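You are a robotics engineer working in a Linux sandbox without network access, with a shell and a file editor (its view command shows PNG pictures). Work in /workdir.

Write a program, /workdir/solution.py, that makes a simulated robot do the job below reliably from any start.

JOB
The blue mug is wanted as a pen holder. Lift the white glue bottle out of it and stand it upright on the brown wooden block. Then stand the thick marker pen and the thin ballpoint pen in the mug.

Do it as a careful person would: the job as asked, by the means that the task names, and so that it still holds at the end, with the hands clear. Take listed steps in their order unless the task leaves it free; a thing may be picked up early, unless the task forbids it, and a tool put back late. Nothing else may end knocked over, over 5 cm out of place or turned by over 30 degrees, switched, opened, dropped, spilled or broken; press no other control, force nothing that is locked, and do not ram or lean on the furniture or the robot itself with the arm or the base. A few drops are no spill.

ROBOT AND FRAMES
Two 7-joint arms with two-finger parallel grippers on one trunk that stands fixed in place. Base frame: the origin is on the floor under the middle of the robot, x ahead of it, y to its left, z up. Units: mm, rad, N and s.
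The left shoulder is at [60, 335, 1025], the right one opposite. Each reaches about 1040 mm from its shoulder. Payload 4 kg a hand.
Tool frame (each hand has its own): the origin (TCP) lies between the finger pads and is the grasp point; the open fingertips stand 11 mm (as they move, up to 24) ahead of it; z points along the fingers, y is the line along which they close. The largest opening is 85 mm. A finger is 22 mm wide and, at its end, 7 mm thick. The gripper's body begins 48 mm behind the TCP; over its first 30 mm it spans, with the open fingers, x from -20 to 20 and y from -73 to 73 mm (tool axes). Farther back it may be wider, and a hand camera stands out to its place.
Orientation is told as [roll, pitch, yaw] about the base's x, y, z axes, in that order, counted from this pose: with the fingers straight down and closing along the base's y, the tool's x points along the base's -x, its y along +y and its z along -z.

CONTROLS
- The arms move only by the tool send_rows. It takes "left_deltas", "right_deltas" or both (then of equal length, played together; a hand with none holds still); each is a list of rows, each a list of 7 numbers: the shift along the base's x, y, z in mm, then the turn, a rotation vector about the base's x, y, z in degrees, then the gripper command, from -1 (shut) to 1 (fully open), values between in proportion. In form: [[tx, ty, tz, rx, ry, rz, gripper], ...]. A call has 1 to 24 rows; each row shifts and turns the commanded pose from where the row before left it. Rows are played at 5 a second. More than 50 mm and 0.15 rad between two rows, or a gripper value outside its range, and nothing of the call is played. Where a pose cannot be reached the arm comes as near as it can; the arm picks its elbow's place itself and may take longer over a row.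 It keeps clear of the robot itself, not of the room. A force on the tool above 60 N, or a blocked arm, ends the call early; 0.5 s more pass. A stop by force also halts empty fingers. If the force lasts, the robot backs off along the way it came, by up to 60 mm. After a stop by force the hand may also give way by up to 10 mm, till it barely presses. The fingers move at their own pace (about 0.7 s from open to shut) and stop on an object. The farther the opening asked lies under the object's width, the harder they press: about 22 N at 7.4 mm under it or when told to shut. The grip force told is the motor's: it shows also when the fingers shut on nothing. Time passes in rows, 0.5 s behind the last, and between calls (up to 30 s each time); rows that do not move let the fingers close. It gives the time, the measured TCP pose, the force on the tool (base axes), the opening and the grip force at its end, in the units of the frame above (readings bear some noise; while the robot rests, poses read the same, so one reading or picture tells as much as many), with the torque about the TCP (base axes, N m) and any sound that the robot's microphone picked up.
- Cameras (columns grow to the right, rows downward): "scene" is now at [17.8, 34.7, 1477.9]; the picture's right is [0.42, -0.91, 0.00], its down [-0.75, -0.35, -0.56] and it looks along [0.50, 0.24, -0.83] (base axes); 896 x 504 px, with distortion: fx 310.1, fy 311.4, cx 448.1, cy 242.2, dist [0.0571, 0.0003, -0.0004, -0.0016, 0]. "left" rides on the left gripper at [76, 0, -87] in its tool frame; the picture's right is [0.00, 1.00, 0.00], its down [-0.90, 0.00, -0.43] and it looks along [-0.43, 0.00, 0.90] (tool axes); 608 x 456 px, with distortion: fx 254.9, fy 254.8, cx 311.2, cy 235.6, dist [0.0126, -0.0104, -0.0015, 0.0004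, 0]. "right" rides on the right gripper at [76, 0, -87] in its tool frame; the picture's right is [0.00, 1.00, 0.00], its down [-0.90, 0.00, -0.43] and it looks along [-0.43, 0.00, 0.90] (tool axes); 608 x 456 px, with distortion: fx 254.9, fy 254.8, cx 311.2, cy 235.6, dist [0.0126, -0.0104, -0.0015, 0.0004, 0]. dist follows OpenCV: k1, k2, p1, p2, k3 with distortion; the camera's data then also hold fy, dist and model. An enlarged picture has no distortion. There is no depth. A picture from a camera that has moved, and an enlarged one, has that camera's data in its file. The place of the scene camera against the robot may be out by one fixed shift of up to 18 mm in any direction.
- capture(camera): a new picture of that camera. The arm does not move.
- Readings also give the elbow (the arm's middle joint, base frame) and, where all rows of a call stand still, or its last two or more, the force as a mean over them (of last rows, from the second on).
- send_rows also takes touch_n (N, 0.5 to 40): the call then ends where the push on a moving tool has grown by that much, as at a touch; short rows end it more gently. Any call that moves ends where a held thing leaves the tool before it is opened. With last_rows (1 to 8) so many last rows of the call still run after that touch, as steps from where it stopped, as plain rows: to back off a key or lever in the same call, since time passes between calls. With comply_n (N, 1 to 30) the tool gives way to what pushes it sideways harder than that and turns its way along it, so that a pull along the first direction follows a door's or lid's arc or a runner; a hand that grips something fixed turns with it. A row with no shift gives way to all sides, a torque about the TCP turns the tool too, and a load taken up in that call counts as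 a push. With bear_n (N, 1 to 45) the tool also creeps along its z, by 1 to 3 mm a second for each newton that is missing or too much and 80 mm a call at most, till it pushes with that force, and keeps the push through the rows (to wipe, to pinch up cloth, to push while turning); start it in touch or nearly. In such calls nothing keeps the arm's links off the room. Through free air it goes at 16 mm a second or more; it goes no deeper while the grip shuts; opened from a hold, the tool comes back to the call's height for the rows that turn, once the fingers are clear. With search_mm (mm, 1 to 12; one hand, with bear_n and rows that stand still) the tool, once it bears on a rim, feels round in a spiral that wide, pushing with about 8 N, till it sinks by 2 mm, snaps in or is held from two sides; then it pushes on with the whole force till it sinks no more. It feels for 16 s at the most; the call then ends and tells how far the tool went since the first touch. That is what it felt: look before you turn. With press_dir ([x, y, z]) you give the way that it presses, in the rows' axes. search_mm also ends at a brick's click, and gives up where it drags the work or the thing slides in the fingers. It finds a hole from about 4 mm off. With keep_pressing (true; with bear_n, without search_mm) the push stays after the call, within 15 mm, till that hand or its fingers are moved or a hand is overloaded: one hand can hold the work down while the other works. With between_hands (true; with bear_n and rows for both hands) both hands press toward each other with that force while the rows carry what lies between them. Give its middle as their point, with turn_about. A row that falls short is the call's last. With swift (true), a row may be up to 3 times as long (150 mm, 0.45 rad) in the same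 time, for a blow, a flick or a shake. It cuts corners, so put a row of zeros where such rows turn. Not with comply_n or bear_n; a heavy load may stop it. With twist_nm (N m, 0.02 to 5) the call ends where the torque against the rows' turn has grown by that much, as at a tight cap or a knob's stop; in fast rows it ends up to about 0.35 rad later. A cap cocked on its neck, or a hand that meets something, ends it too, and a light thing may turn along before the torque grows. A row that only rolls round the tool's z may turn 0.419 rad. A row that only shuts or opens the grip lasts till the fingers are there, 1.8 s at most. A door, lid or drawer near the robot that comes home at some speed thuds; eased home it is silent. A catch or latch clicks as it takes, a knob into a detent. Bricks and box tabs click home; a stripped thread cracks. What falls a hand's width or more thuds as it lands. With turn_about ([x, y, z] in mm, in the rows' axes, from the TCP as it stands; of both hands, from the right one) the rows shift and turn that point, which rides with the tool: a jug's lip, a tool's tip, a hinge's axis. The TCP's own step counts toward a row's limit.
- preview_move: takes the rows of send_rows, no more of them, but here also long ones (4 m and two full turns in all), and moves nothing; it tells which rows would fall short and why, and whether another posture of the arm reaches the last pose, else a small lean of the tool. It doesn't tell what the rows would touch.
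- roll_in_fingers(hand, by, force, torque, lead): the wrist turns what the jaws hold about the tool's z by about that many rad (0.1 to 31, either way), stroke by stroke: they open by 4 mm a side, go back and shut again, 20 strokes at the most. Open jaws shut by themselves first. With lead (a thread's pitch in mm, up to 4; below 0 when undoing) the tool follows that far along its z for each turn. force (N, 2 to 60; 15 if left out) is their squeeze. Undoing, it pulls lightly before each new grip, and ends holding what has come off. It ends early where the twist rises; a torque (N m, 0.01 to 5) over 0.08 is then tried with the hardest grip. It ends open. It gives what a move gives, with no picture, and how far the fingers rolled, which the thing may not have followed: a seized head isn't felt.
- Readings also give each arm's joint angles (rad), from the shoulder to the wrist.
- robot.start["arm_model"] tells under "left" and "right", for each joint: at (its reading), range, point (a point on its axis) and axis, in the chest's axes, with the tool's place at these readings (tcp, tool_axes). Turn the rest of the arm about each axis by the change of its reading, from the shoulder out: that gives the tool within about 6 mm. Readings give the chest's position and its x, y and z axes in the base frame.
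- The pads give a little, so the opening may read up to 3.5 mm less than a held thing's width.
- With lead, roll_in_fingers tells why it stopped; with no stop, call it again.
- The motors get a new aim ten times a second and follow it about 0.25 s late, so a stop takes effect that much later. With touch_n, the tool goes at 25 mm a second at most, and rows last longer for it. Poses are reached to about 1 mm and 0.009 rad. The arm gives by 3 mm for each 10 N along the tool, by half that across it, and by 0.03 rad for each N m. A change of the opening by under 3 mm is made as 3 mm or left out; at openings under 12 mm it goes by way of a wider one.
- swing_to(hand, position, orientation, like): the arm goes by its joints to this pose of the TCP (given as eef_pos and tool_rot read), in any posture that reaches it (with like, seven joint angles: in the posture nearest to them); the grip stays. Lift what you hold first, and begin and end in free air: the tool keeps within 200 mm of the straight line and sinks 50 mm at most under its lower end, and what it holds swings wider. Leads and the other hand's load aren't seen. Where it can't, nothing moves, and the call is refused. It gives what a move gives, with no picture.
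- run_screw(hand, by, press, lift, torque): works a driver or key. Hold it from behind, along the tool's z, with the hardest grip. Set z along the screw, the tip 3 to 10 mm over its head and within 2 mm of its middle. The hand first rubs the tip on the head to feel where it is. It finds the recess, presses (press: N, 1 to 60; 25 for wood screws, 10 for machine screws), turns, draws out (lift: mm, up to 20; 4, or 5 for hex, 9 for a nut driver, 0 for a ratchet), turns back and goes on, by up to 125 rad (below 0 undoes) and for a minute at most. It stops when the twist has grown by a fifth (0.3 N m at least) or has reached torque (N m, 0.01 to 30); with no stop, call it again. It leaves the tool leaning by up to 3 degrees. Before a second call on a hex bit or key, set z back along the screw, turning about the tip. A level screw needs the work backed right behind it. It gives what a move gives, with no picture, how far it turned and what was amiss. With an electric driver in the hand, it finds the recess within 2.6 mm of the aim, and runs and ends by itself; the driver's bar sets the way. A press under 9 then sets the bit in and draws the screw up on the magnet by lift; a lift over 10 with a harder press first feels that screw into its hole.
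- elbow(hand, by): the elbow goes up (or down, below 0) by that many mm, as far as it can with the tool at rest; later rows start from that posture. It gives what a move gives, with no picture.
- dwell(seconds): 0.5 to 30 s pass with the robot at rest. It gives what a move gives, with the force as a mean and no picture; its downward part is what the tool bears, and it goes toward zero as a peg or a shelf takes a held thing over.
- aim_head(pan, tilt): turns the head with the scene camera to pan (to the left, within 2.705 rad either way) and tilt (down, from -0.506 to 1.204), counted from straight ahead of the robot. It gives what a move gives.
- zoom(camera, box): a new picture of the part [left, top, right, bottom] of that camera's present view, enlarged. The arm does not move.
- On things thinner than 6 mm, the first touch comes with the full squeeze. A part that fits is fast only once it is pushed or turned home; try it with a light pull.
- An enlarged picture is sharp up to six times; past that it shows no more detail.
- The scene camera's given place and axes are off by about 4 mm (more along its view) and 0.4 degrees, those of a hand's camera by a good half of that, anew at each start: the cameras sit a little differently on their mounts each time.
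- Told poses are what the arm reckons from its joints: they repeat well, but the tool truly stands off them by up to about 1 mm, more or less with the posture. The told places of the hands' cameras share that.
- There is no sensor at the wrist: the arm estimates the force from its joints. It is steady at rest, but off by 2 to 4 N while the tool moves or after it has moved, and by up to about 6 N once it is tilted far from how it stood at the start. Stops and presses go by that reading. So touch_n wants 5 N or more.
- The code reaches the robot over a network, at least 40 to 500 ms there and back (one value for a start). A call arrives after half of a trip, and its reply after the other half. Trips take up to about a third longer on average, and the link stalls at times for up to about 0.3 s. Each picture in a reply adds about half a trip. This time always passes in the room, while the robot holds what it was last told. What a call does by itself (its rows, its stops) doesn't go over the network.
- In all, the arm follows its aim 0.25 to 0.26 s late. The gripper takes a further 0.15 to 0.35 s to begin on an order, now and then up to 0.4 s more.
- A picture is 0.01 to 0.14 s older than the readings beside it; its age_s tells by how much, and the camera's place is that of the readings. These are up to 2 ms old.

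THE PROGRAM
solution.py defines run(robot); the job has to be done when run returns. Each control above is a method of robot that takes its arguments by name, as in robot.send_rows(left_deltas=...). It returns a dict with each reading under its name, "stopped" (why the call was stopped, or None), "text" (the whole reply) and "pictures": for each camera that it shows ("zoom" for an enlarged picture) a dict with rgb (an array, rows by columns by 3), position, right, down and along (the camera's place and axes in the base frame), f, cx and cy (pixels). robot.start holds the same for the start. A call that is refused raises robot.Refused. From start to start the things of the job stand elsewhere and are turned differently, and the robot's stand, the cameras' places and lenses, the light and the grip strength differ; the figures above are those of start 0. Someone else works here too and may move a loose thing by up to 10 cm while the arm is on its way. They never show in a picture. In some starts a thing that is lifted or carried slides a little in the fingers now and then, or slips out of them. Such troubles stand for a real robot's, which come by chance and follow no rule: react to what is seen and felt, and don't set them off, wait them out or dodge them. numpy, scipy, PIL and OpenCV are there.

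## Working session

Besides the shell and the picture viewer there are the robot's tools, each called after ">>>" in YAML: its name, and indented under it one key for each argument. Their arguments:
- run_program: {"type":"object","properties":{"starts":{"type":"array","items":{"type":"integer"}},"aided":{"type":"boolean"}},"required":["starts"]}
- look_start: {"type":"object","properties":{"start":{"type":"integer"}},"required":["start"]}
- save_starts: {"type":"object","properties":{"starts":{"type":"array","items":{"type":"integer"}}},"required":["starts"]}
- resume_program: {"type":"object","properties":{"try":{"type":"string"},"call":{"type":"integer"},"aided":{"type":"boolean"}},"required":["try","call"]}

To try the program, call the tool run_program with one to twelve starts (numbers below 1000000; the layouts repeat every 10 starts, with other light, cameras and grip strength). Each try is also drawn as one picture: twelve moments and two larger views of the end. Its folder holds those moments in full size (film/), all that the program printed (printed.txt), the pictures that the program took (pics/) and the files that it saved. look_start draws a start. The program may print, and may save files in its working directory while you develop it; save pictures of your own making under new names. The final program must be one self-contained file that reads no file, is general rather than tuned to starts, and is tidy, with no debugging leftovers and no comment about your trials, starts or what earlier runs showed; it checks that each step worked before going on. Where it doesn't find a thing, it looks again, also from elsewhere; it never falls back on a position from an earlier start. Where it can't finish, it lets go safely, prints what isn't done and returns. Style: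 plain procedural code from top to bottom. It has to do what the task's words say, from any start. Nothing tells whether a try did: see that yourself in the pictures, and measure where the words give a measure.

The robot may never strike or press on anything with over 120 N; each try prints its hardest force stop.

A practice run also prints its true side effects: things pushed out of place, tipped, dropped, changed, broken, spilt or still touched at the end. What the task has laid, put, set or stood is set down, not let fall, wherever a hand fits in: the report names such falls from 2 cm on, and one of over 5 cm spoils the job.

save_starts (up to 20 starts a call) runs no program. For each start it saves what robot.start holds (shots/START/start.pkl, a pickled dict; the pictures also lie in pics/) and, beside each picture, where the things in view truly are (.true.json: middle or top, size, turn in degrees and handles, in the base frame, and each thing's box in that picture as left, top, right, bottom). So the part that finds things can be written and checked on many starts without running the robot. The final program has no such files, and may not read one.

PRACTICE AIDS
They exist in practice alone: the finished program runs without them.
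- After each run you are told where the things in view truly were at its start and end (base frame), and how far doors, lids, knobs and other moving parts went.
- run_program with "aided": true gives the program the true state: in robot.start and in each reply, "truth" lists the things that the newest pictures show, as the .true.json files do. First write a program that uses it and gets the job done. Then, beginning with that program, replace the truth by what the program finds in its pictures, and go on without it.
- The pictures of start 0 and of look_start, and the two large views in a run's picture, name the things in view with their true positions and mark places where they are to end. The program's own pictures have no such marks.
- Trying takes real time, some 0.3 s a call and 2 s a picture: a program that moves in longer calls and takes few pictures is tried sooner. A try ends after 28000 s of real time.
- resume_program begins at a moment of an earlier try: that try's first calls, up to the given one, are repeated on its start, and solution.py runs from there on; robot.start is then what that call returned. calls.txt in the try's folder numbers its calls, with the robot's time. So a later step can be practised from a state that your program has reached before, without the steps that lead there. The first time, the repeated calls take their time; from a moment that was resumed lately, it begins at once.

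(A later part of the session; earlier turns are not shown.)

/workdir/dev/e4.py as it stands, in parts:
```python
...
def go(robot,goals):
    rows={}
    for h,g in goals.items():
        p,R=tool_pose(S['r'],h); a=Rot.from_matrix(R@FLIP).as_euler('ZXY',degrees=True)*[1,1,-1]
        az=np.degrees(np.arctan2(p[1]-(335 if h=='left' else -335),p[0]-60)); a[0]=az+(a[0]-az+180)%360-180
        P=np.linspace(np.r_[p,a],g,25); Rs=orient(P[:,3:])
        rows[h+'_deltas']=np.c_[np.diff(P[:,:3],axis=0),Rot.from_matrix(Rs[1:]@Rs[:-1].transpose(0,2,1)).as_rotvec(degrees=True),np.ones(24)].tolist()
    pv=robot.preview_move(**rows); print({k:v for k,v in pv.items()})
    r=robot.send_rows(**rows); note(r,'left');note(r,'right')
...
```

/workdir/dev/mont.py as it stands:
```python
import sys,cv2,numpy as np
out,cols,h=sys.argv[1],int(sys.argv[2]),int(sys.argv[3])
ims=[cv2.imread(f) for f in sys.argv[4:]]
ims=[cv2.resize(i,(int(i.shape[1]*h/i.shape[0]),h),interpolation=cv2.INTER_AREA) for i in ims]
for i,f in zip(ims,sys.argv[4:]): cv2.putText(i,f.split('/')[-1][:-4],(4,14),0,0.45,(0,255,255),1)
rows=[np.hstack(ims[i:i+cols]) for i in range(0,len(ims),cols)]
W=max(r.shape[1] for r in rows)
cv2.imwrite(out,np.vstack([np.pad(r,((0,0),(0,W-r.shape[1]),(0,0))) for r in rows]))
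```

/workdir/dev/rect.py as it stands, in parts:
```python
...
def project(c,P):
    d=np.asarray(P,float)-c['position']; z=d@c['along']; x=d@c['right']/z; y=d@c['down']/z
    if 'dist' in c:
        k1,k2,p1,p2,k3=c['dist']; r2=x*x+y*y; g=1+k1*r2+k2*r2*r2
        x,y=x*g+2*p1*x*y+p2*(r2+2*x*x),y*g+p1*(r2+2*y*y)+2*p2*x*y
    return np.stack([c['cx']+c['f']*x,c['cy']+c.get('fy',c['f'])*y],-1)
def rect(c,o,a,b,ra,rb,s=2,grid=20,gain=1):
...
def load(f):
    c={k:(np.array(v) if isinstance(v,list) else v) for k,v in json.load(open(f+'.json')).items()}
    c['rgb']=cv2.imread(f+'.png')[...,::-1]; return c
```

>>> run_program:
  starts: [22]
  aided: true

```text
start 22: the program ran to its end; ended at 12 s after 9 calls; force stops 0; side effects: none; picture: runs/009_start22/film.png
truly, at the start (base frame, mm): glue bottle middle [820.0, 70.0, 859.0], turned -90.0 degrees; burnishing block middle [917.0, 100.0, 776.0], turned -85.0 degrees; marker pen middle [641.0, -152.0, 774.0], turned 123.0 degrees; mug middle [820.0, 52.0, 812.0], turned -90.0 degrees; ballpoint pen middle [720.0, -90.0, 769.0], turned -90.0 degrees
truly, at the end (base frame, mm): glue bottle middle [820.0, 70.0, 859.0], turned -90.0 degrees; burnishing block middle [917.0, 100.0, 776.0], turned -85.0 degrees; marker pen middle [641.0, -152.0, 774.0], turned 123.0 degrees; mug middle [820.0, 52.0, 812.0], turned -90.0 degrees; ballpoint pen middle [720.0, -90.0, 769.0], turned -90.0 degrees; scrubbing brush middle [757.0, -260.0, 802.0], turned 0.0 degrees
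[]
{'stopped': None, 'text': 'every row is in reach', 'every row is in reach': '', 'truth': [{'name': 'glue bottle', 'centre': [820.0, 70.0, 859.0], 'size': [66.0, 42.0, 175.0], 'yaw': -90.0, 'tilt': 0, 'foot_top_z': [772.0, 947.0]}, {'name': 'burnishing block', 'centre': [917.0, 100.0, 776.0], 'size': [120.0, 70.0, 22.0], 'yaw': -85.0, 'tilt': 0, 'foot_top_z': [765.0, 787.0]}, {'name': 'marker pen', 'centre': [641.0, -152.0, 774.0], 'size': [135.0, 20.0, 18.0], 'yaw': 123.0, 'tilt': 0, 'foot_top_z': [765.0, 783.0]}, {'name': 'mug', 'centre': [820.0, 52.0, 812.0], 'size': [116.0, 78.0, 95.0], 'yaw': -90.0, 'tilt': 0, 'foot_top_z': [765.0, 860.0], 'handles': [[820.0, -2.0, 820.0]]}, {'name': 'ballpoint pen', 'centre': [720.0, -90.0, 769.0], 'size': [118.0, 9.0, 9.0], 'yaw': -90.0, 'tilt': 0, 'foot_top_z': [765.0, 774.0]}], 'pictures': {}}
 t 7.5 left [479.6, 340.1, 1081.0] [0.0, 0.962, 2.268] F [0.8, -2.0, -0.6] w 85.2 0.0 q [-0.684, 0.173, -0.009, 2.014, -1.059, 1.22, 2.087] {}
 t 7.5 right [481.0, -339.4, 1080.2] [0.003, 0.96, -2.265] F [2.6, -1.3, -1.9] w 85.2 0.0 q [-0.995, 0.195, -0.377, 2.005, -1.018, 1.145, 2.046] {}
```

```bash
cd /workdir; sed -i 's/pv=robot.preview_move(\*\*rows); print({k:v for k,v in pv.items()})//; s/; note(r,.left.);note(r,.right.)/; S["r"]=r/' dev/e4.py; cat dev/kin.py dev/e4.py > solution.py;  python3 dev/mont.py my/a.png 3 420 $(ls runs/009_start22/pics/*.png | tail -n 6)
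```

```text
(no output)
```

View /workdir/my/a.png

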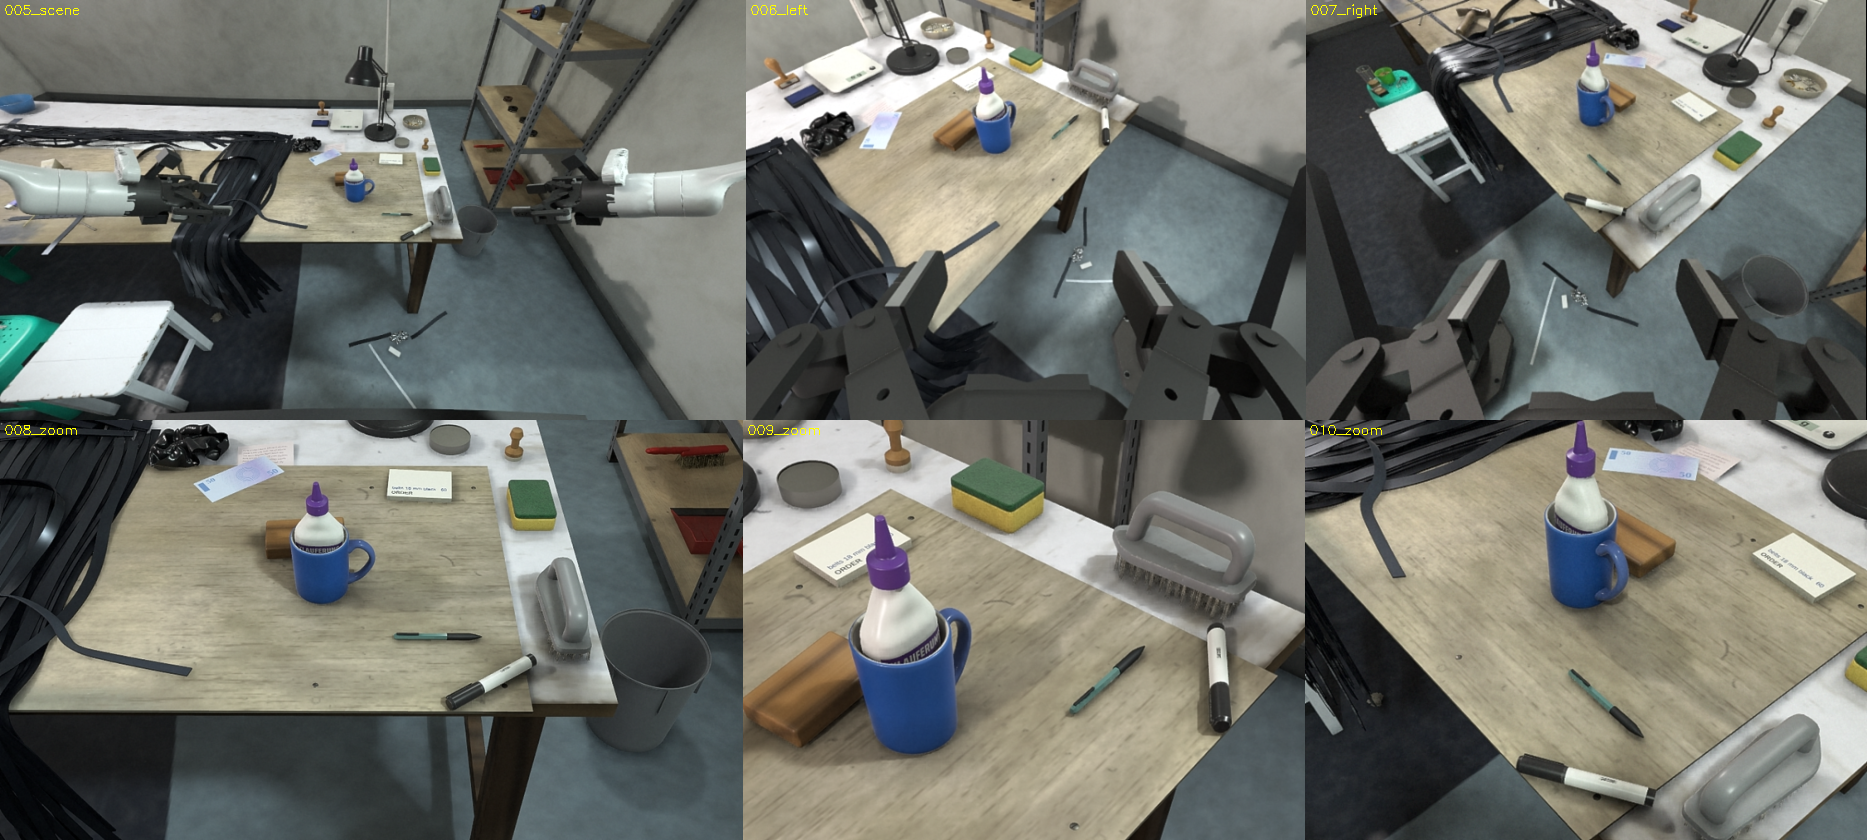

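>>> run_program:
  starts: [20,21,23,24,25,26,27,28,29,30,31,33]
  aided: true

```text
start 20: the program ran to its end; ended at 11 s after 8 calls; force stops 0; side effects: none; picture: runs/010_start20/film.png
truly, at the start (base frame, mm): glue bottle middle [770.0, 120.0, 859.0], turned -90.0 degrees; burnishing block middle [834.0, -59.0, 776.0], turned -85.0 degrees; marker pen middle [594.0, -38.0, 774.0], turned -115.0 degrees; mug middle [770.0, 102.0, 812.0], turned -90.0 degrees; ballpoint pen middle [670.0, -40.0, 769.0], turned -90.0 degrees; scrubbing brush middle [707.0, -210.0, 802.0], turned 0.0 degrees
truly, at the end (base frame, mm): glue bottle middle [770.0, 120.0, 859.0], turned -90.0 degrees; burnishing block middle [834.0, -59.0, 776.0], turned -85.0 degrees; marker pen middle [594.0, -38.0, 774.0], turned -115.0 degrees; mug middle [770.0, 102.0, 812.0], turned -90.0 degrees; ballpoint pen middle [670.0, -40.0, 769.0], turned -90.0 degrees; scrubbing brush middle [707.0, -210.0, 802.0], turned 0.0 degrees
[]

start 21: the program ran to its end; ended at 9 s after 8 calls; force stops 0; side effects: none; picture: runs/010_start21/film.png
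truly, at the start (base frame, mm): glue bottle middle [820.0, 120.0, 859.0], turned -90.0 degrees; burnishing block middle [866.0, -79.0, 776.0], turned -21.0 degrees; marker pen middle [677.0, 226.0, 774.0], turned -153.0 degrees; mug middle [820.0, 102.0, 812.0], turned -90.0 degrees; ballpoint pen middle [720.0, -40.0, 769.0], turned -90.0 degrees
truly, at the end (base frame, mm): glue bottle middle [820.0, 120.0, 859.0], turned -90.0 degrees; burnishing block middle [866.0, -79.0, 776.0], turned -21.0 degrees; marker pen middle [677.0, 226.0, 774.0], turned -153.0 degrees; mug middle [820.0, 102.0, 812.0], turned -90.0 degrees; ballpoint pen middle [720.0, -40.0, 769.0], turned -90.0 degrees; scrubbing brush middle [757.0, -210.0, 802.0], turned 0.0 degrees
[]

start 23: the program ran to its end; ended at 9 s after 8 calls; force stops 0; side effects: none; picture: runs/010_start23/film.png
truly, at the start (base frame, mm): glue bottle middle [720.0, 70.0, 859.0], turned -90.0 degrees; burnishing block middle [715.0, -96.0, 776.0], turned -92.0 degrees; marker pen middle [561.0, -74.0, 774.0], turned 60.0 degrees; mug middle [720.0, 52.0, 812.0], turned -90.0 degrees; ballpoint pen middle [620.0, -90.0, 769.0], turned -90.0 degrees; scrubbing brush middle [657.0, -260.0, 802.0], turned 0.0 degrees
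truly, at the end (base frame, mm): glue bottle middle [720.0, 70.0, 859.0], turned -90.0 degrees; burnishing block middle [715.0, -96.0, 776.0], turned -92.0 degrees; marker pen middle [561.0, -74.0, 774.0], turned 60.0 degrees; mug middle [720.0, 52.0, 812.0], turned -90.0 degrees; ballpoint pen middle [620.0, -90.0, 769.0], turned -90.0 degrees; scrubbing brush middle [657.0, -260.0, 802.0], turned 0.0 degrees; belt blank middle [690.0, 456.0, 737.0], its own corners [[1100.0, 464.0, 770.0], [486.0, 474.0, 771.0], [466.0, 453.0, 489.0], [1010.0, 433.0, 773.0]], 100% lying open; belt blank middle [703.0, 433.0, 733.0], its own corners [[1125.0, 423.0, 761.0], [496.0, 471.0, 765.0], [486.0, 376.0, 491.0], [1036.0, 398.0, 769.0]], 100% lying open; belt blank middle [687.0, 447.0, 726.0], its own corners [[1102.0, 452.0, 761.0], [476.0, 438.0, 618.0], [482.0, 370.0, 459.0], [1015.0, 421.0, 772.0]], 100% lying open; belt blank middle [702.0, 460.0, 734.0], its own corners [[1127.0, 455.0, 762.0], [471.0, 423.0, 489.0], [470.0, 405.0, 494.0], [1035.0, 434.0, 770.0]], 100% lying open; belt blank middle [723.0, 439.0, 731.0], its own corners [[1180.0, 432.0, 761.0], [491.0, 474.0, 764.0], [484.0, 380.0, 473.0], [1119.0, 413.0, 766.0]], 100% lying open; belt blank middle [703.0, 432.0, 718.0], its own corners [[1143.0, 408.0, 761.0], [492.0, 462.0, 761.0], [488.0, 434.0, 418.0], [1083.0, 390.0, 761.0]], 100% lying open; belt blank middle [670.0, 447.0, 692.0], its own corners [[1093.0, 437.0, 769.0], [452.0, 493.0, 588.0], [455.0, 462.0, 319.0], [761.0, 398.0, 766.0]], 100% lying open; belt blank middle [692.0, 498.0, 717.0], its own corners [[1063.0, 489.0, 772.0], [424.0, 524.0, 695.0], [422.0, 495.0, 389.0], [1152.0, 460.0, 766.0]], 100% lying open
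[]

start 24: the program ran to its end; ended at 7 s after 8 calls; force stops 0; side effects: none; picture: runs/010_start24/film.png
truly, at the start (base frame, mm): glue bottle middle [720.0, 20.0, 859.0], turned -90.0 degrees; burnishing block middle [748.0, -173.0, 776.0], turned 145.0 degrees; marker pen middle [566.0, 81.0, 774.0], turned 113.0 degrees; mug middle [720.0, 2.0, 812.0], turned -90.0 degrees; ballpoint pen middle [620.0, -140.0, 769.0], turned -90.0 degrees; scrubbing brush middle [657.0, -310.0, 802.0], turned 0.0 degrees
truly, at the end (base frame, mm): glue bottle middle [720.0, 20.0, 859.0], turned -90.0 degrees; burnishing block middle [748.0, -173.0, 776.0], turned 145.0 degrees; marker pen middle [566.0, 81.0, 774.0], turned 113.0 degrees; mug middle [720.0, 2.0, 812.0], turned -90.0 degrees; ballpoint pen middle [620.0, -140.0, 769.0], turned -90.0 degrees; scrubbing brush middle [657.0, -310.0, 802.0], turned 0.0 degrees; belt blank middle [690.0, 406.0, 737.0], its own corners [[1100.0, 413.0, 770.0], [486.0, 423.0, 771.0], [466.0, 403.0, 489.0], [1010.0, 383.0, 773.0]], 100% lying open; belt blank middle [687.0, 397.0, 726.0], its own corners [[1102.0, 402.0, 761.0], [476.0, 388.0, 618.0], [482.0, 320.0, 459.0], [1015.0, 371.0, 772.0]], 100% lying open; belt blank middle [702.0, 410.0, 734.0], its own corners [[1127.0, 405.0, 762.0], [471.0, 373.0, 489.0], [470.0, 355.0, 494.0], [1035.0, 384.0, 770.0]], 100% lying open; belt blank middle [703.0, 383.0, 733.0], its own corners [[1125.0, 373.0, 761.0], [496.0, 421.0, 765.0], [486.0, 326.0, 491.0], [1036.0, 348.0, 769.0]], 100% lying open; belt blank middle [692.0, 448.0, 717.0], its own corners [[1063.0, 438.0, 772.0], [424.0, 474.0, 695.0], [422.0, 445.0, 389.0], [1152.0, 410.0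, 766.0]], 100% lying open; belt blank middle [723.0, 388.0, 731.0], its own corners [[1180.0, 381.0, 761.0], [491.0, 424.0, 764.0], [484.0, 330.0, 473.0], [1119.0, 363.0, 766.0]], 100% lying open; belt blank middle [701.0, 457.0, 718.0], its own corners [[1164.0, 472.0, 768.0], [425.0, 475.0, 404.0], [426.0, 457.0, 403.0], [983.0, 432.0, 770.0]], 100% lying open; belt blank middle [692.0, 433.0, 718.0], its own corners [[707.0, 456.0, 766.0], [465.0, 437.0, 540.0], [470.0, 406.0, 410.0], [1044.0, 409.0, 770.0]], 100% lying open; belt blank middle [670.0, 397.0, 692.0], its own corners [[1093.0, 387.0, 769.0], [452.0, 443.0, 588.0], [455.0, 412.0, 319.0], [761.0, 348.0, 766.0]], 100% lying open; belt blank middle [703.0, 382.0, 718.0], its own corners [[1143.0, 358.0, 761.0], [492.0, 412.0, 761.0], [488.0, 384.0, 418.0], [1083.0, 339.0, 761.0]], 100% lying open
[]

start 25: the program ran to its end; ended at 8 s after 8 calls; force stops 0; side effects: none; picture: runs/010_start25/film.png
truly, at the start (base frame, mm): glue bottle middle [820.0, 70.0, 859.0], turned -90.0 degrees; burnishing block middle [887.0, -125.0, 776.0], turned 177.0 degrees; marker pen middle [634.0, -50.0, 774.0], turned 72.0 degrees; mug middle [820.0, 52.0, 812.0], turned -90.0 degrees; ballpoint pen middle [720.0, -90.0, 769.0], turned -90.0 degrees; scrubbing brush middle [757.0, -260.0, 802.0], turned 0.0 degrees
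truly, at the end (base frame, mm): glue bottle middle [820.0, 70.0, 859.0], turned -90.0 degrees; burnishing block middle [887.0, -125.0, 776.0], turned 177.0 degrees; marker pen middle [634.0, -50.0, 774.0], turned 72.0 degrees; mug middle [820.0, 52.0, 812.0], turned -90.0 degrees; ballpoint pen middle [720.0, -90.0, 769.0], turned -90.0 degrees; scrubbing brush middle [757.0, -260.0, 802.0], turned 0.0 degrees
[]

start 26: the program ran to its end; ended at 8 s after 8 calls; force stops 0; side effects: none; picture: runs/010_start26/film.png
truly, at the start (base frame, mm): glue bottle middle [770.0, 20.0, 859.0], turned -90.0 degrees; burnishing block middle [894.0, -84.0, 776.0], turned 98.0 degrees; marker pen middle [585.0, 33.0, 774.0], turned -83.0 degrees; mug middle [770.0, 2.0, 812.0], turned -90.0 degrees; ballpoint pen middle [670.0, -140.0, 769.0], turned -90.0 degrees; scrubbing brush middle [707.0, -310.0, 802.0], turned 0.0 degrees
truly, at the end (base frame, mm): glue bottle middle [770.0, 20.0, 859.0], turned -90.0 degrees; burnishing block middle [894.0, -84.0, 776.0], turned 98.0 degrees; marker pen middle [585.0, 33.0, 774.0], turned -83.0 degrees; mug middle [770.0, 2.0, 812.0], turned -90.0 degrees; ballpoint pen middle [670.0, -140.0, 769.0], turned -90.0 degrees; scrubbing brush middle [707.0, -310.0, 802.0], turned 0.0 degrees; belt blank middle [740.0, 406.0, 737.0], its own corners [[1150.0, 414.0, 770.0], [536.0, 424.0, 771.0], [516.0, 403.0, 489.0], [1060.0, 383.0, 773.0]], 100% lying open; belt blank middle [737.0, 397.0, 726.0], its own corners [[1152.0, 402.0, 761.0], [526.0, 388.0, 618.0], [532.0, 320.0, 459.0], [1065.0, 371.0, 772.0]], 100% lying open
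[]

start 27: the program ran to its end; ended at 8 s after 8 calls; force stops 0; side effects: none; picture: runs/010_start27/film.png
truly, at the start (base frame, mm): glue bottle middle [770.0, 20.0, 859.0], turned -90.0 degrees; burnishing block middle [832.0, -177.0, 776.0], turned 155.0 degrees; marker pen middle [631.0, 42.0, 774.0], turned -123.0 degrees; mug middle [770.0, 2.0, 812.0], turned -90.0 degrees; ballpoint pen middle [670.0, -140.0, 769.0], turned -90.0 degrees
truly, at the end (base frame, mm): glue bottle middle [770.0, 20.0, 859.0], turned -90.0 degrees; burnishing block middle [832.0, -177.0, 776.0], turned 155.0 degrees; marker pen middle [631.0, 42.0, 774.0], turned -123.0 degrees; mug middle [770.0, 2.0, 812.0], turned -90.0 degrees; ballpoint pen middle [670.0, -140.0, 769.0], turned -90.0 degrees; scrubbing brush middle [707.0, -310.0, 802.0], turned 0.0 degrees; belt blank middle [740.0, 406.0, 737.0], its own corners [[1150.0, 413.0, 770.0], [536.0, 423.0, 771.0], [516.0, 403.0, 489.0], [1060.0, 383.0, 773.0]], 100% lying open; belt blank middle [737.0, 397.0, 726.0], its own corners [[1152.0, 402.0, 761.0], [526.0, 388.0, 618.0], [532.0, 320.0, 459.0], [1065.0, 371.0, 772.0]], 100% lying open
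[]

start 28: the program ran to its end; ended at 11 s after 8 calls; force stops 0; side effects: none; picture: runs/010_start28/film.png
truly, at the start (base frame, mm): glue bottle middle [820.0, 120.0, 859.0], turned -90.0 degrees; burnishing block middle [918.0, -76.0, 776.0], turned 91.0 degrees; marker pen middle [652.0, 195.0, 774.0], turned 74.0 degrees; mug middle [820.0, 102.0, 812.0], turned -90.0 degrees; ballpoint pen middle [720.0, -40.0, 769.0], turned -90.0 degrees
truly, at the end (base frame, mm): glue bottle middle [820.0, 120.0, 859.0], turned -90.0 degrees; burnishing block middle [918.0, -76.0, 776.0], turned 91.0 degrees; marker pen middle [652.0, 195.0, 774.0], turned 74.0 degrees; mug middle [820.0, 102.0, 812.0], turned -90.0 degrees; ballpoint pen middle [720.0, -40.0, 769.0], turned -90.0 degrees; scrubbing brush middle [757.0, -210.0, 802.0], turned 0.0 degrees
[]

start 29: the program ran to its end; ended at 8 s after 8 calls; force stops 0; side effects: none; picture: runs/010_start29/film.png
truly, at the start (base frame, mm): glue bottle middle [770.0, 70.0, 859.0], turned -90.0 degrees; burnishing block middle [852.0, -129.0, 776.0], turned 46.0 degrees; marker pen middle [681.0, 182.0, 774.0], turned 1.0 degrees; mug middle [770.0, 52.0, 812.0], turned -90.0 degrees; ballpoint pen middle [670.0, -90.0, 769.0], turned -90.0 degrees; scrubbing brush middle [707.0, -260.0, 802.0], turned 0.0 degrees
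truly, at the end (base frame, mm): glue bottle middle [770.0, 70.0, 859.0], turned -90.0 degrees; burnishing block middle [852.0, -129.0, 776.0], turned 46.0 degrees; marker pen middle [681.0, 182.0, 774.0], turned 1.0 degrees; mug middle [770.0, 52.0, 812.0], turned -90.0 degrees; ballpoint pen middle [670.0, -90.0, 769.0], turned -90.0 degrees; scrubbing brush middle [707.0, -260.0, 802.0], turned 0.0 degrees
[]

start 30: the program ran to its end; ended at 8 s after 8 calls; force stops 0; side effects: none; picture: runs/010_start30/film.png
truly, at the start (base frame, mm): glue bottle middle [770.0, 120.0, 859.0], turned -90.0 degrees; burnishing block middle [834.0, -59.0, 776.0], turned -85.0 degrees; marker pen middle [594.0, -38.0, 774.0], turned -115.0 degrees; mug middle [770.0, 102.0, 812.0], turned -90.0 degrees; ballpoint pen middle [670.0, -40.0, 769.0], turned -90.0 degrees; scrubbing brush middle [707.0, -210.0, 802.0], turned 0.0 degrees
truly, at the end (base frame, mm): glue bottle middle [770.0, 120.0, 859.0], turned -90.0 degrees; burnishing block middle [834.0, -59.0, 776.0], turned -85.0 degrees; marker pen middle [594.0, -38.0, 774.0], turned -115.0 degrees; mug middle [770.0, 102.0, 812.0], turned -90.0 degrees; ballpoint pen middle [670.0, -40.0, 769.0], turned -90.0 degrees; scrubbing brush middle [707.0, -210.0, 802.0], turned 0.0 degrees
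[]

start 31: the program ran to its end; ended at 8 s after 8 calls; force stops 0; side effects: none; picture: runs/010_start31/film.png
truly, at the start (base frame, mm): glue bottle middle [820.0, 120.0, 859.0], turned -90.0 degrees; burnishing block middle [866.0, -79.0, 776.0], turned -21.0 degrees; marker pen middle [677.0, 226.0, 774.0], turned -153.0 degrees; mug middle [820.0, 102.0, 812.0], turned -90.0 degrees; ballpoint pen middle [720.0, -40.0, 769.0], turned -90.0 degrees
truly, at the end (base frame, mm): glue bottle middle [820.0, 120.0, 859.0], turned -90.0 degrees; burnishing block middle [866.0, -79.0, 776.0], turned -21.0 degrees; marker pen middle [677.0, 226.0, 774.0], turned -153.0 degrees; mug middle [820.0, 102.0, 812.0], turned -90.0 degrees; ballpoint pen middle [720.0, -40.0, 769.0], turned -90.0 degrees; scrubbing brush middle [757.0, -210.0, 802.0], turned 0.0 degrees
[]

start 33: the program ran to its end; ended at 9 s after 8 calls; force stops 0; side effects: none; picture: runs/010_start33/film.png
truly, at the start (base frame, mm): glue bottle middle [720.0, 70.0, 859.0], turned -90.0 degrees; burnishing block middle [715.0, -96.0, 776.0], turned -92.0 degrees; marker pen middle [561.0, -74.0, 774.0], turned 60.0 degrees; mug middle [720.0, 52.0, 812.0], turned -90.0 degrees; ballpoint pen middle [620.0, -90.0, 769.0], turned -90.0 degrees
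truly, at the end (base frame, mm): glue bottle middle [720.0, 70.0, 859.0], turned -90.0 degrees; burnishing block middle [715.0, -96.0, 776.0], turned -92.0 degrees; marker pen middle [561.0, -74.0, 774.0], turned 60.0 degrees; mug middle [720.0, 52.0, 812.0], turned -90.0 degrees; ballpoint pen middle [620.0, -90.0, 769.0], turned -90.0 degrees; scrubbing brush middle [657.0, -260.0, 802.0], turned 0.0 degrees; belt blank middle [690.0, 456.0, 737.0], its own corners [[1100.0, 464.0, 770.0], [486.0, 474.0, 771.0], [466.0, 453.0, 489.0], [1010.0, 433.0, 773.0]], 100% lying open; belt blank middle [703.0, 433.0, 733.0], its own corners [[1125.0, 423.0, 761.0], [496.0, 471.0, 765.0], [486.0, 376.0, 491.0], [1036.0, 398.0, 769.0]], 100% lying open; belt blank middle [687.0, 447.0, 726.0], its own corners [[1102.0, 452.0, 761.0], [476.0, 438.0, 618.0], [482.0, 370.0, 459.0], [1015.0, 421.0, 772.0]], 100% lying open; belt blank middle [702.0, 460.0, 734.0], its own corners [[1127.0, 455.0, 762.0], [471.0, 423.0, 489.0], [470.0, 405.0, 494.0], [1035.0, 434.0, 770.0]], 100% lying open; belt blank middle [723.0, 439.0, 731.0], its own corners [[1180.0, 432.0, 761.0], [491.0, 474.0, 764.0], [484.0, 380.0, 473.0], [1119.0, 413.0, 766.0]], 100% lying open; belt blank middle [703.0, 432.0, 718.0], its own corners [[1143.0, 408.0, 761.0], [492.0, 462.0, 761.0], [488.0, 434.0, 418.0], [1083.0, 390.0, 761.0]], 100% lying open; belt blank middle [670.0, 447.0, 692.0], its own corners [[1093.0, 437.0, 769.0], [452.0, 493.0, 588.0], [455.0, 462.0, 319.0], [761.0, 398.0, 766.0]], 100% lying open; belt blank middle [692.0, 498.0, 717.0], its own corners [[1063.0, 489.0, 772.0], [424.0, 524.0, 695.0], [422.0, 495.0, 389.0], [1152.0, 460.0, 766.0]], 100% lying open; belt blank middle [720.0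, 471.0, 730.0], its own corners [[1180.0, 468.0, 761.0], [470.0, 444.0, 463.0], [470.0, 426.0, 466.0], [1029.0, 449.0, 770.0]], 100% lying open
[]
```

```bash
cd /workdir; python3 dev/mont.py my/a.png 4 270 $(ls runs/0{1,2}*/pics/008_zoom.png); python3 dev/mont.py my/b.png 6 240 $(ls runs/0{1,2}*/pics/{009,010}_zoom.png)
```

```text
ls: cannot access 'runs/02*/pics/008_zoom.png': No such file or directory
ls: cannot access 'runs/01*/pics/010_zoom.png': No such file or directory
ls: cannot access 'runs/02*/pics/009_zoom.png': No such file or directory
ls: cannot access 'runs/02*/pics/010_zoom.png': No such file or directory
```

View /workdir/my/a.png

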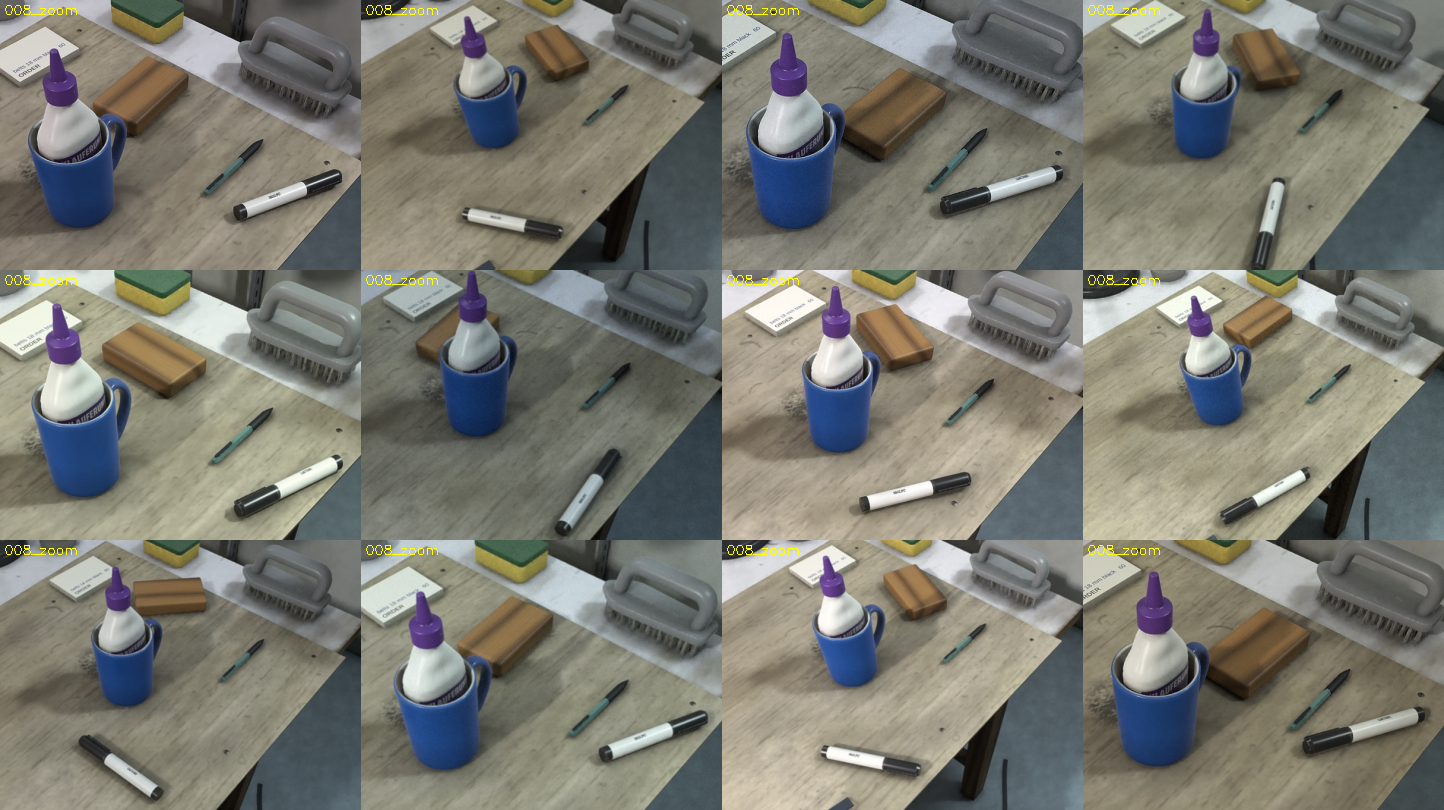

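View /workdir/my/b.png

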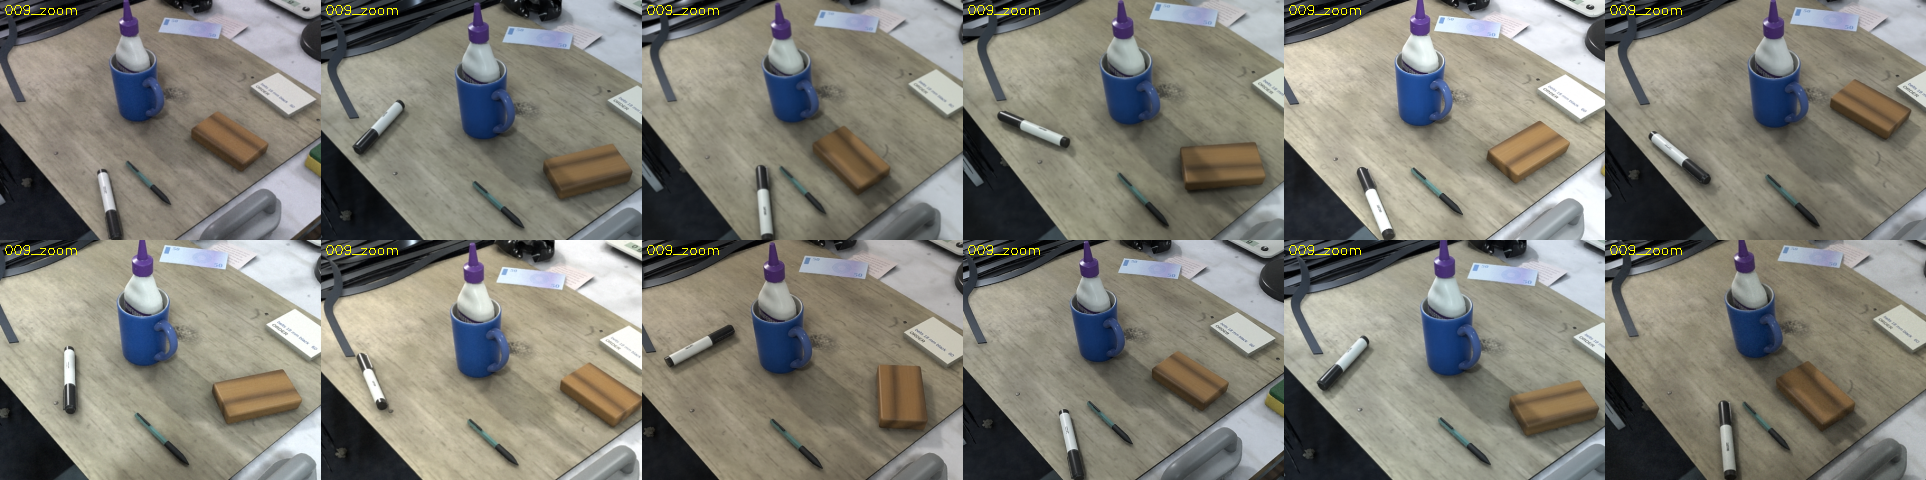

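```bash
cd /workdir
cat > dev/t.py <<'EOF'
exec(open('dev/rect.py').read())
import pickle,glob
from collections import defaultdict
st=defaultdict(list)
for f in sorted(glob.glob('runs/0[01]*/survey.pkl')):
    d=pickle.load(open(f,'rb')); T=d['truth']
    for cam in ('left','right','scene','left_raw','right_raw'):
        c=d[cam]; im=np.log(cv2.GaussianBlur(c['rgb'].astype(np.float32),(0,0),0.8)+8)
        F=np.dstack([im[...,0]-im[...,1],im[...,2]-im[...,1],im.mean(2)])
        def at(P):
            uv=project(c,P).round().astype(int); ok=(uv>=0).all(1)&(uv[:,0]<F.shape[1])&(uv[:,1]<F.shape[0]); return F[uv[ok,1],uv[ok,0]]
        m=np.array(T['glue bottle']['centre'])
        g=np.array([[m[0]+x,m[1]+y,765] for x in range(-200,150,7) for y in range(-220,200,7)])
        W=at(g); w=np.median(W,0); st['woodabs'].append(w[None]); st['wood'].append(W-w)
        if cam=='scene' or 'raw' in cam: continue
        def ax(n,s,dz=0):
            t=T[n]; a=np.radians(t['yaw']); return np.array(t['centre'])+np.outer(s,[np.cos(a),np.sin(a),0])+[0,0,dz]
        st['mk white'].append(at(ax('marker pen',np.r_[-50:-35,-10:12]))-w)
        st['mk black'].append(at(ax('marker pen',np.r_[28:60]))-w)
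        st['bp teal'].append(at(ax('ballpoint pen',np.r_[-18:8]))-w)
        st['bp black'].append(at(ax('ballpoint pen',np.r_[18:42]))-w)
        t=T['burnishing block']; a=np.radians(t['yaw']); P=np.array([np.array(t['centre'])+[x*np.cos(a)-y*np.sin(a),x*np.sin(a)+y*np.cos(a),11] for x in range(-50,51,5) for y in range(-28,29,2)])
        st['block'].append(at(P)-w)
        v=m-c['position']; s=np.cross(v,[0,0,1]); s/=np.linalg.norm(s)
        st['blue'].append(at(np.array([[m[0],m[1],z]+s*k for z in range(765,800,3) for k in range(-25,26,3)]))-w)
        st['purple'].append(at(np.array([[m[0],m[1],z]+s*k for z in range(905,920,2) for k in range(-8,9,2)]))-w)
        st['bt white'].append(at(np.array([[m[0],m[1],z]+s*k for z in range(862,885,2) for k in range(-14,15,2)]))-w)
np.set_printoptions(precision=2,suppress=True,linewidth=150)
for k,v in st.items():
    med=np.array([np.median(x,0) for x in v if len(x)]); a=np.vstack(v)
    print(k.ljust(9),'u',np.percentile(a[:,0],[5,20,50,80,95]),'v',np.percentile(a[:,1],[5,20,50,80,95]),'l',np.percentile(a[:,2],[5,20,50,80,95]),'| med min',med.min(0),'max',med.max(0))
EOF
python3 dev/t.py
```

```text
woodabs   u [-0.01  0.01  0.03  0.05  0.06] v [-0.16 -0.15 -0.12 -0.1  -0.08] l [4.81 4.84 4.99 5.13 5.19] | med min [-0.03 -0.17  4.67] max [ 0.07 -0.07  5.34]
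wood      u [-0.45 -0.01  0.    0.01  0.16] v [-0.15 -0.02  0.    0.02  0.63] l [-0.8  -0.28  0.    0.1   0.21] | med min [ 0.  0. -0.] max [0. 0. 0.]
mk white  u [-0.08 -0.07 -0.06 -0.05 -0.03] v [0.1  0.1  0.11 0.12 0.13] l [0.23 0.36 0.49 0.55 0.62] | med min [-0.08  0.1   0.24] max [-0.03  0.14  0.69]
mk black  u [-0.1  -0.08 -0.06 -0.04 -0.03] v [0.11 0.12 0.13 0.14 0.16] l [-1.27 -1.14 -0.84 -0.54  0.24] | med min [-0.1   0.12 -1.3 ] max [-0.03  0.17  0.37]
bp teal   u [-0.36 -0.35 -0.32 -0.18 -0.1 ] v [0.02 0.05 0.08 0.09 0.1 ] l [-0.6  -0.47 -0.27 -0.14 -0.08] | med min [-0.37  0.02 -0.62] max [-0.08  0.1  -0.04]
bp black  u [-0.1  -0.09 -0.07 -0.05 -0.03] v [0.04 0.08 0.13 0.15 0.16] l [-1.49 -1.24 -1.01 -0.88 -0.77] | med min [-0.1   0.03 -1.5 ] max [-0.03  0.16 -0.77]
block     u [0.12 0.18 0.19 0.2  0.21] v [-0.28 -0.26 -0.24 -0.19 -0.01] l [-0.55 -0.41 -0.25 -0.17 -0.1 ] | med min [ 0.18 -0.26 -0.4 ] max [ 0.22  0.1  -0.09]
blue      u [-0.8  -0.72 -0.66 -0.61 -0.57] v [0.67 0.69 0.7  0.72 0.74] l [-1.11 -0.93 -0.8  -0.69 -0.59] | med min [-0.73  0.68 -0.99] max [-0.6   0.72 -0.58]
purple    u [0.19 0.27 0.32 0.37 0.39] v [0.62 0.76 0.83 0.87 0.89] l [-0.69 -0.64 -0.47 -0.3  -0.17] | med min [ 0.29  0.78 -0.66] max [ 0.37  0.86 -0.26]
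bt white  u [-0.09 -0.08 -0.07 -0.04 -0.03] v [0.09 0.1  0.1  0.11 0.12] l [0.18 0.27 0.34 0.43 0.56] | med min [-0.09  0.09  0.27] max [-0.04  0.11  0.52]
```

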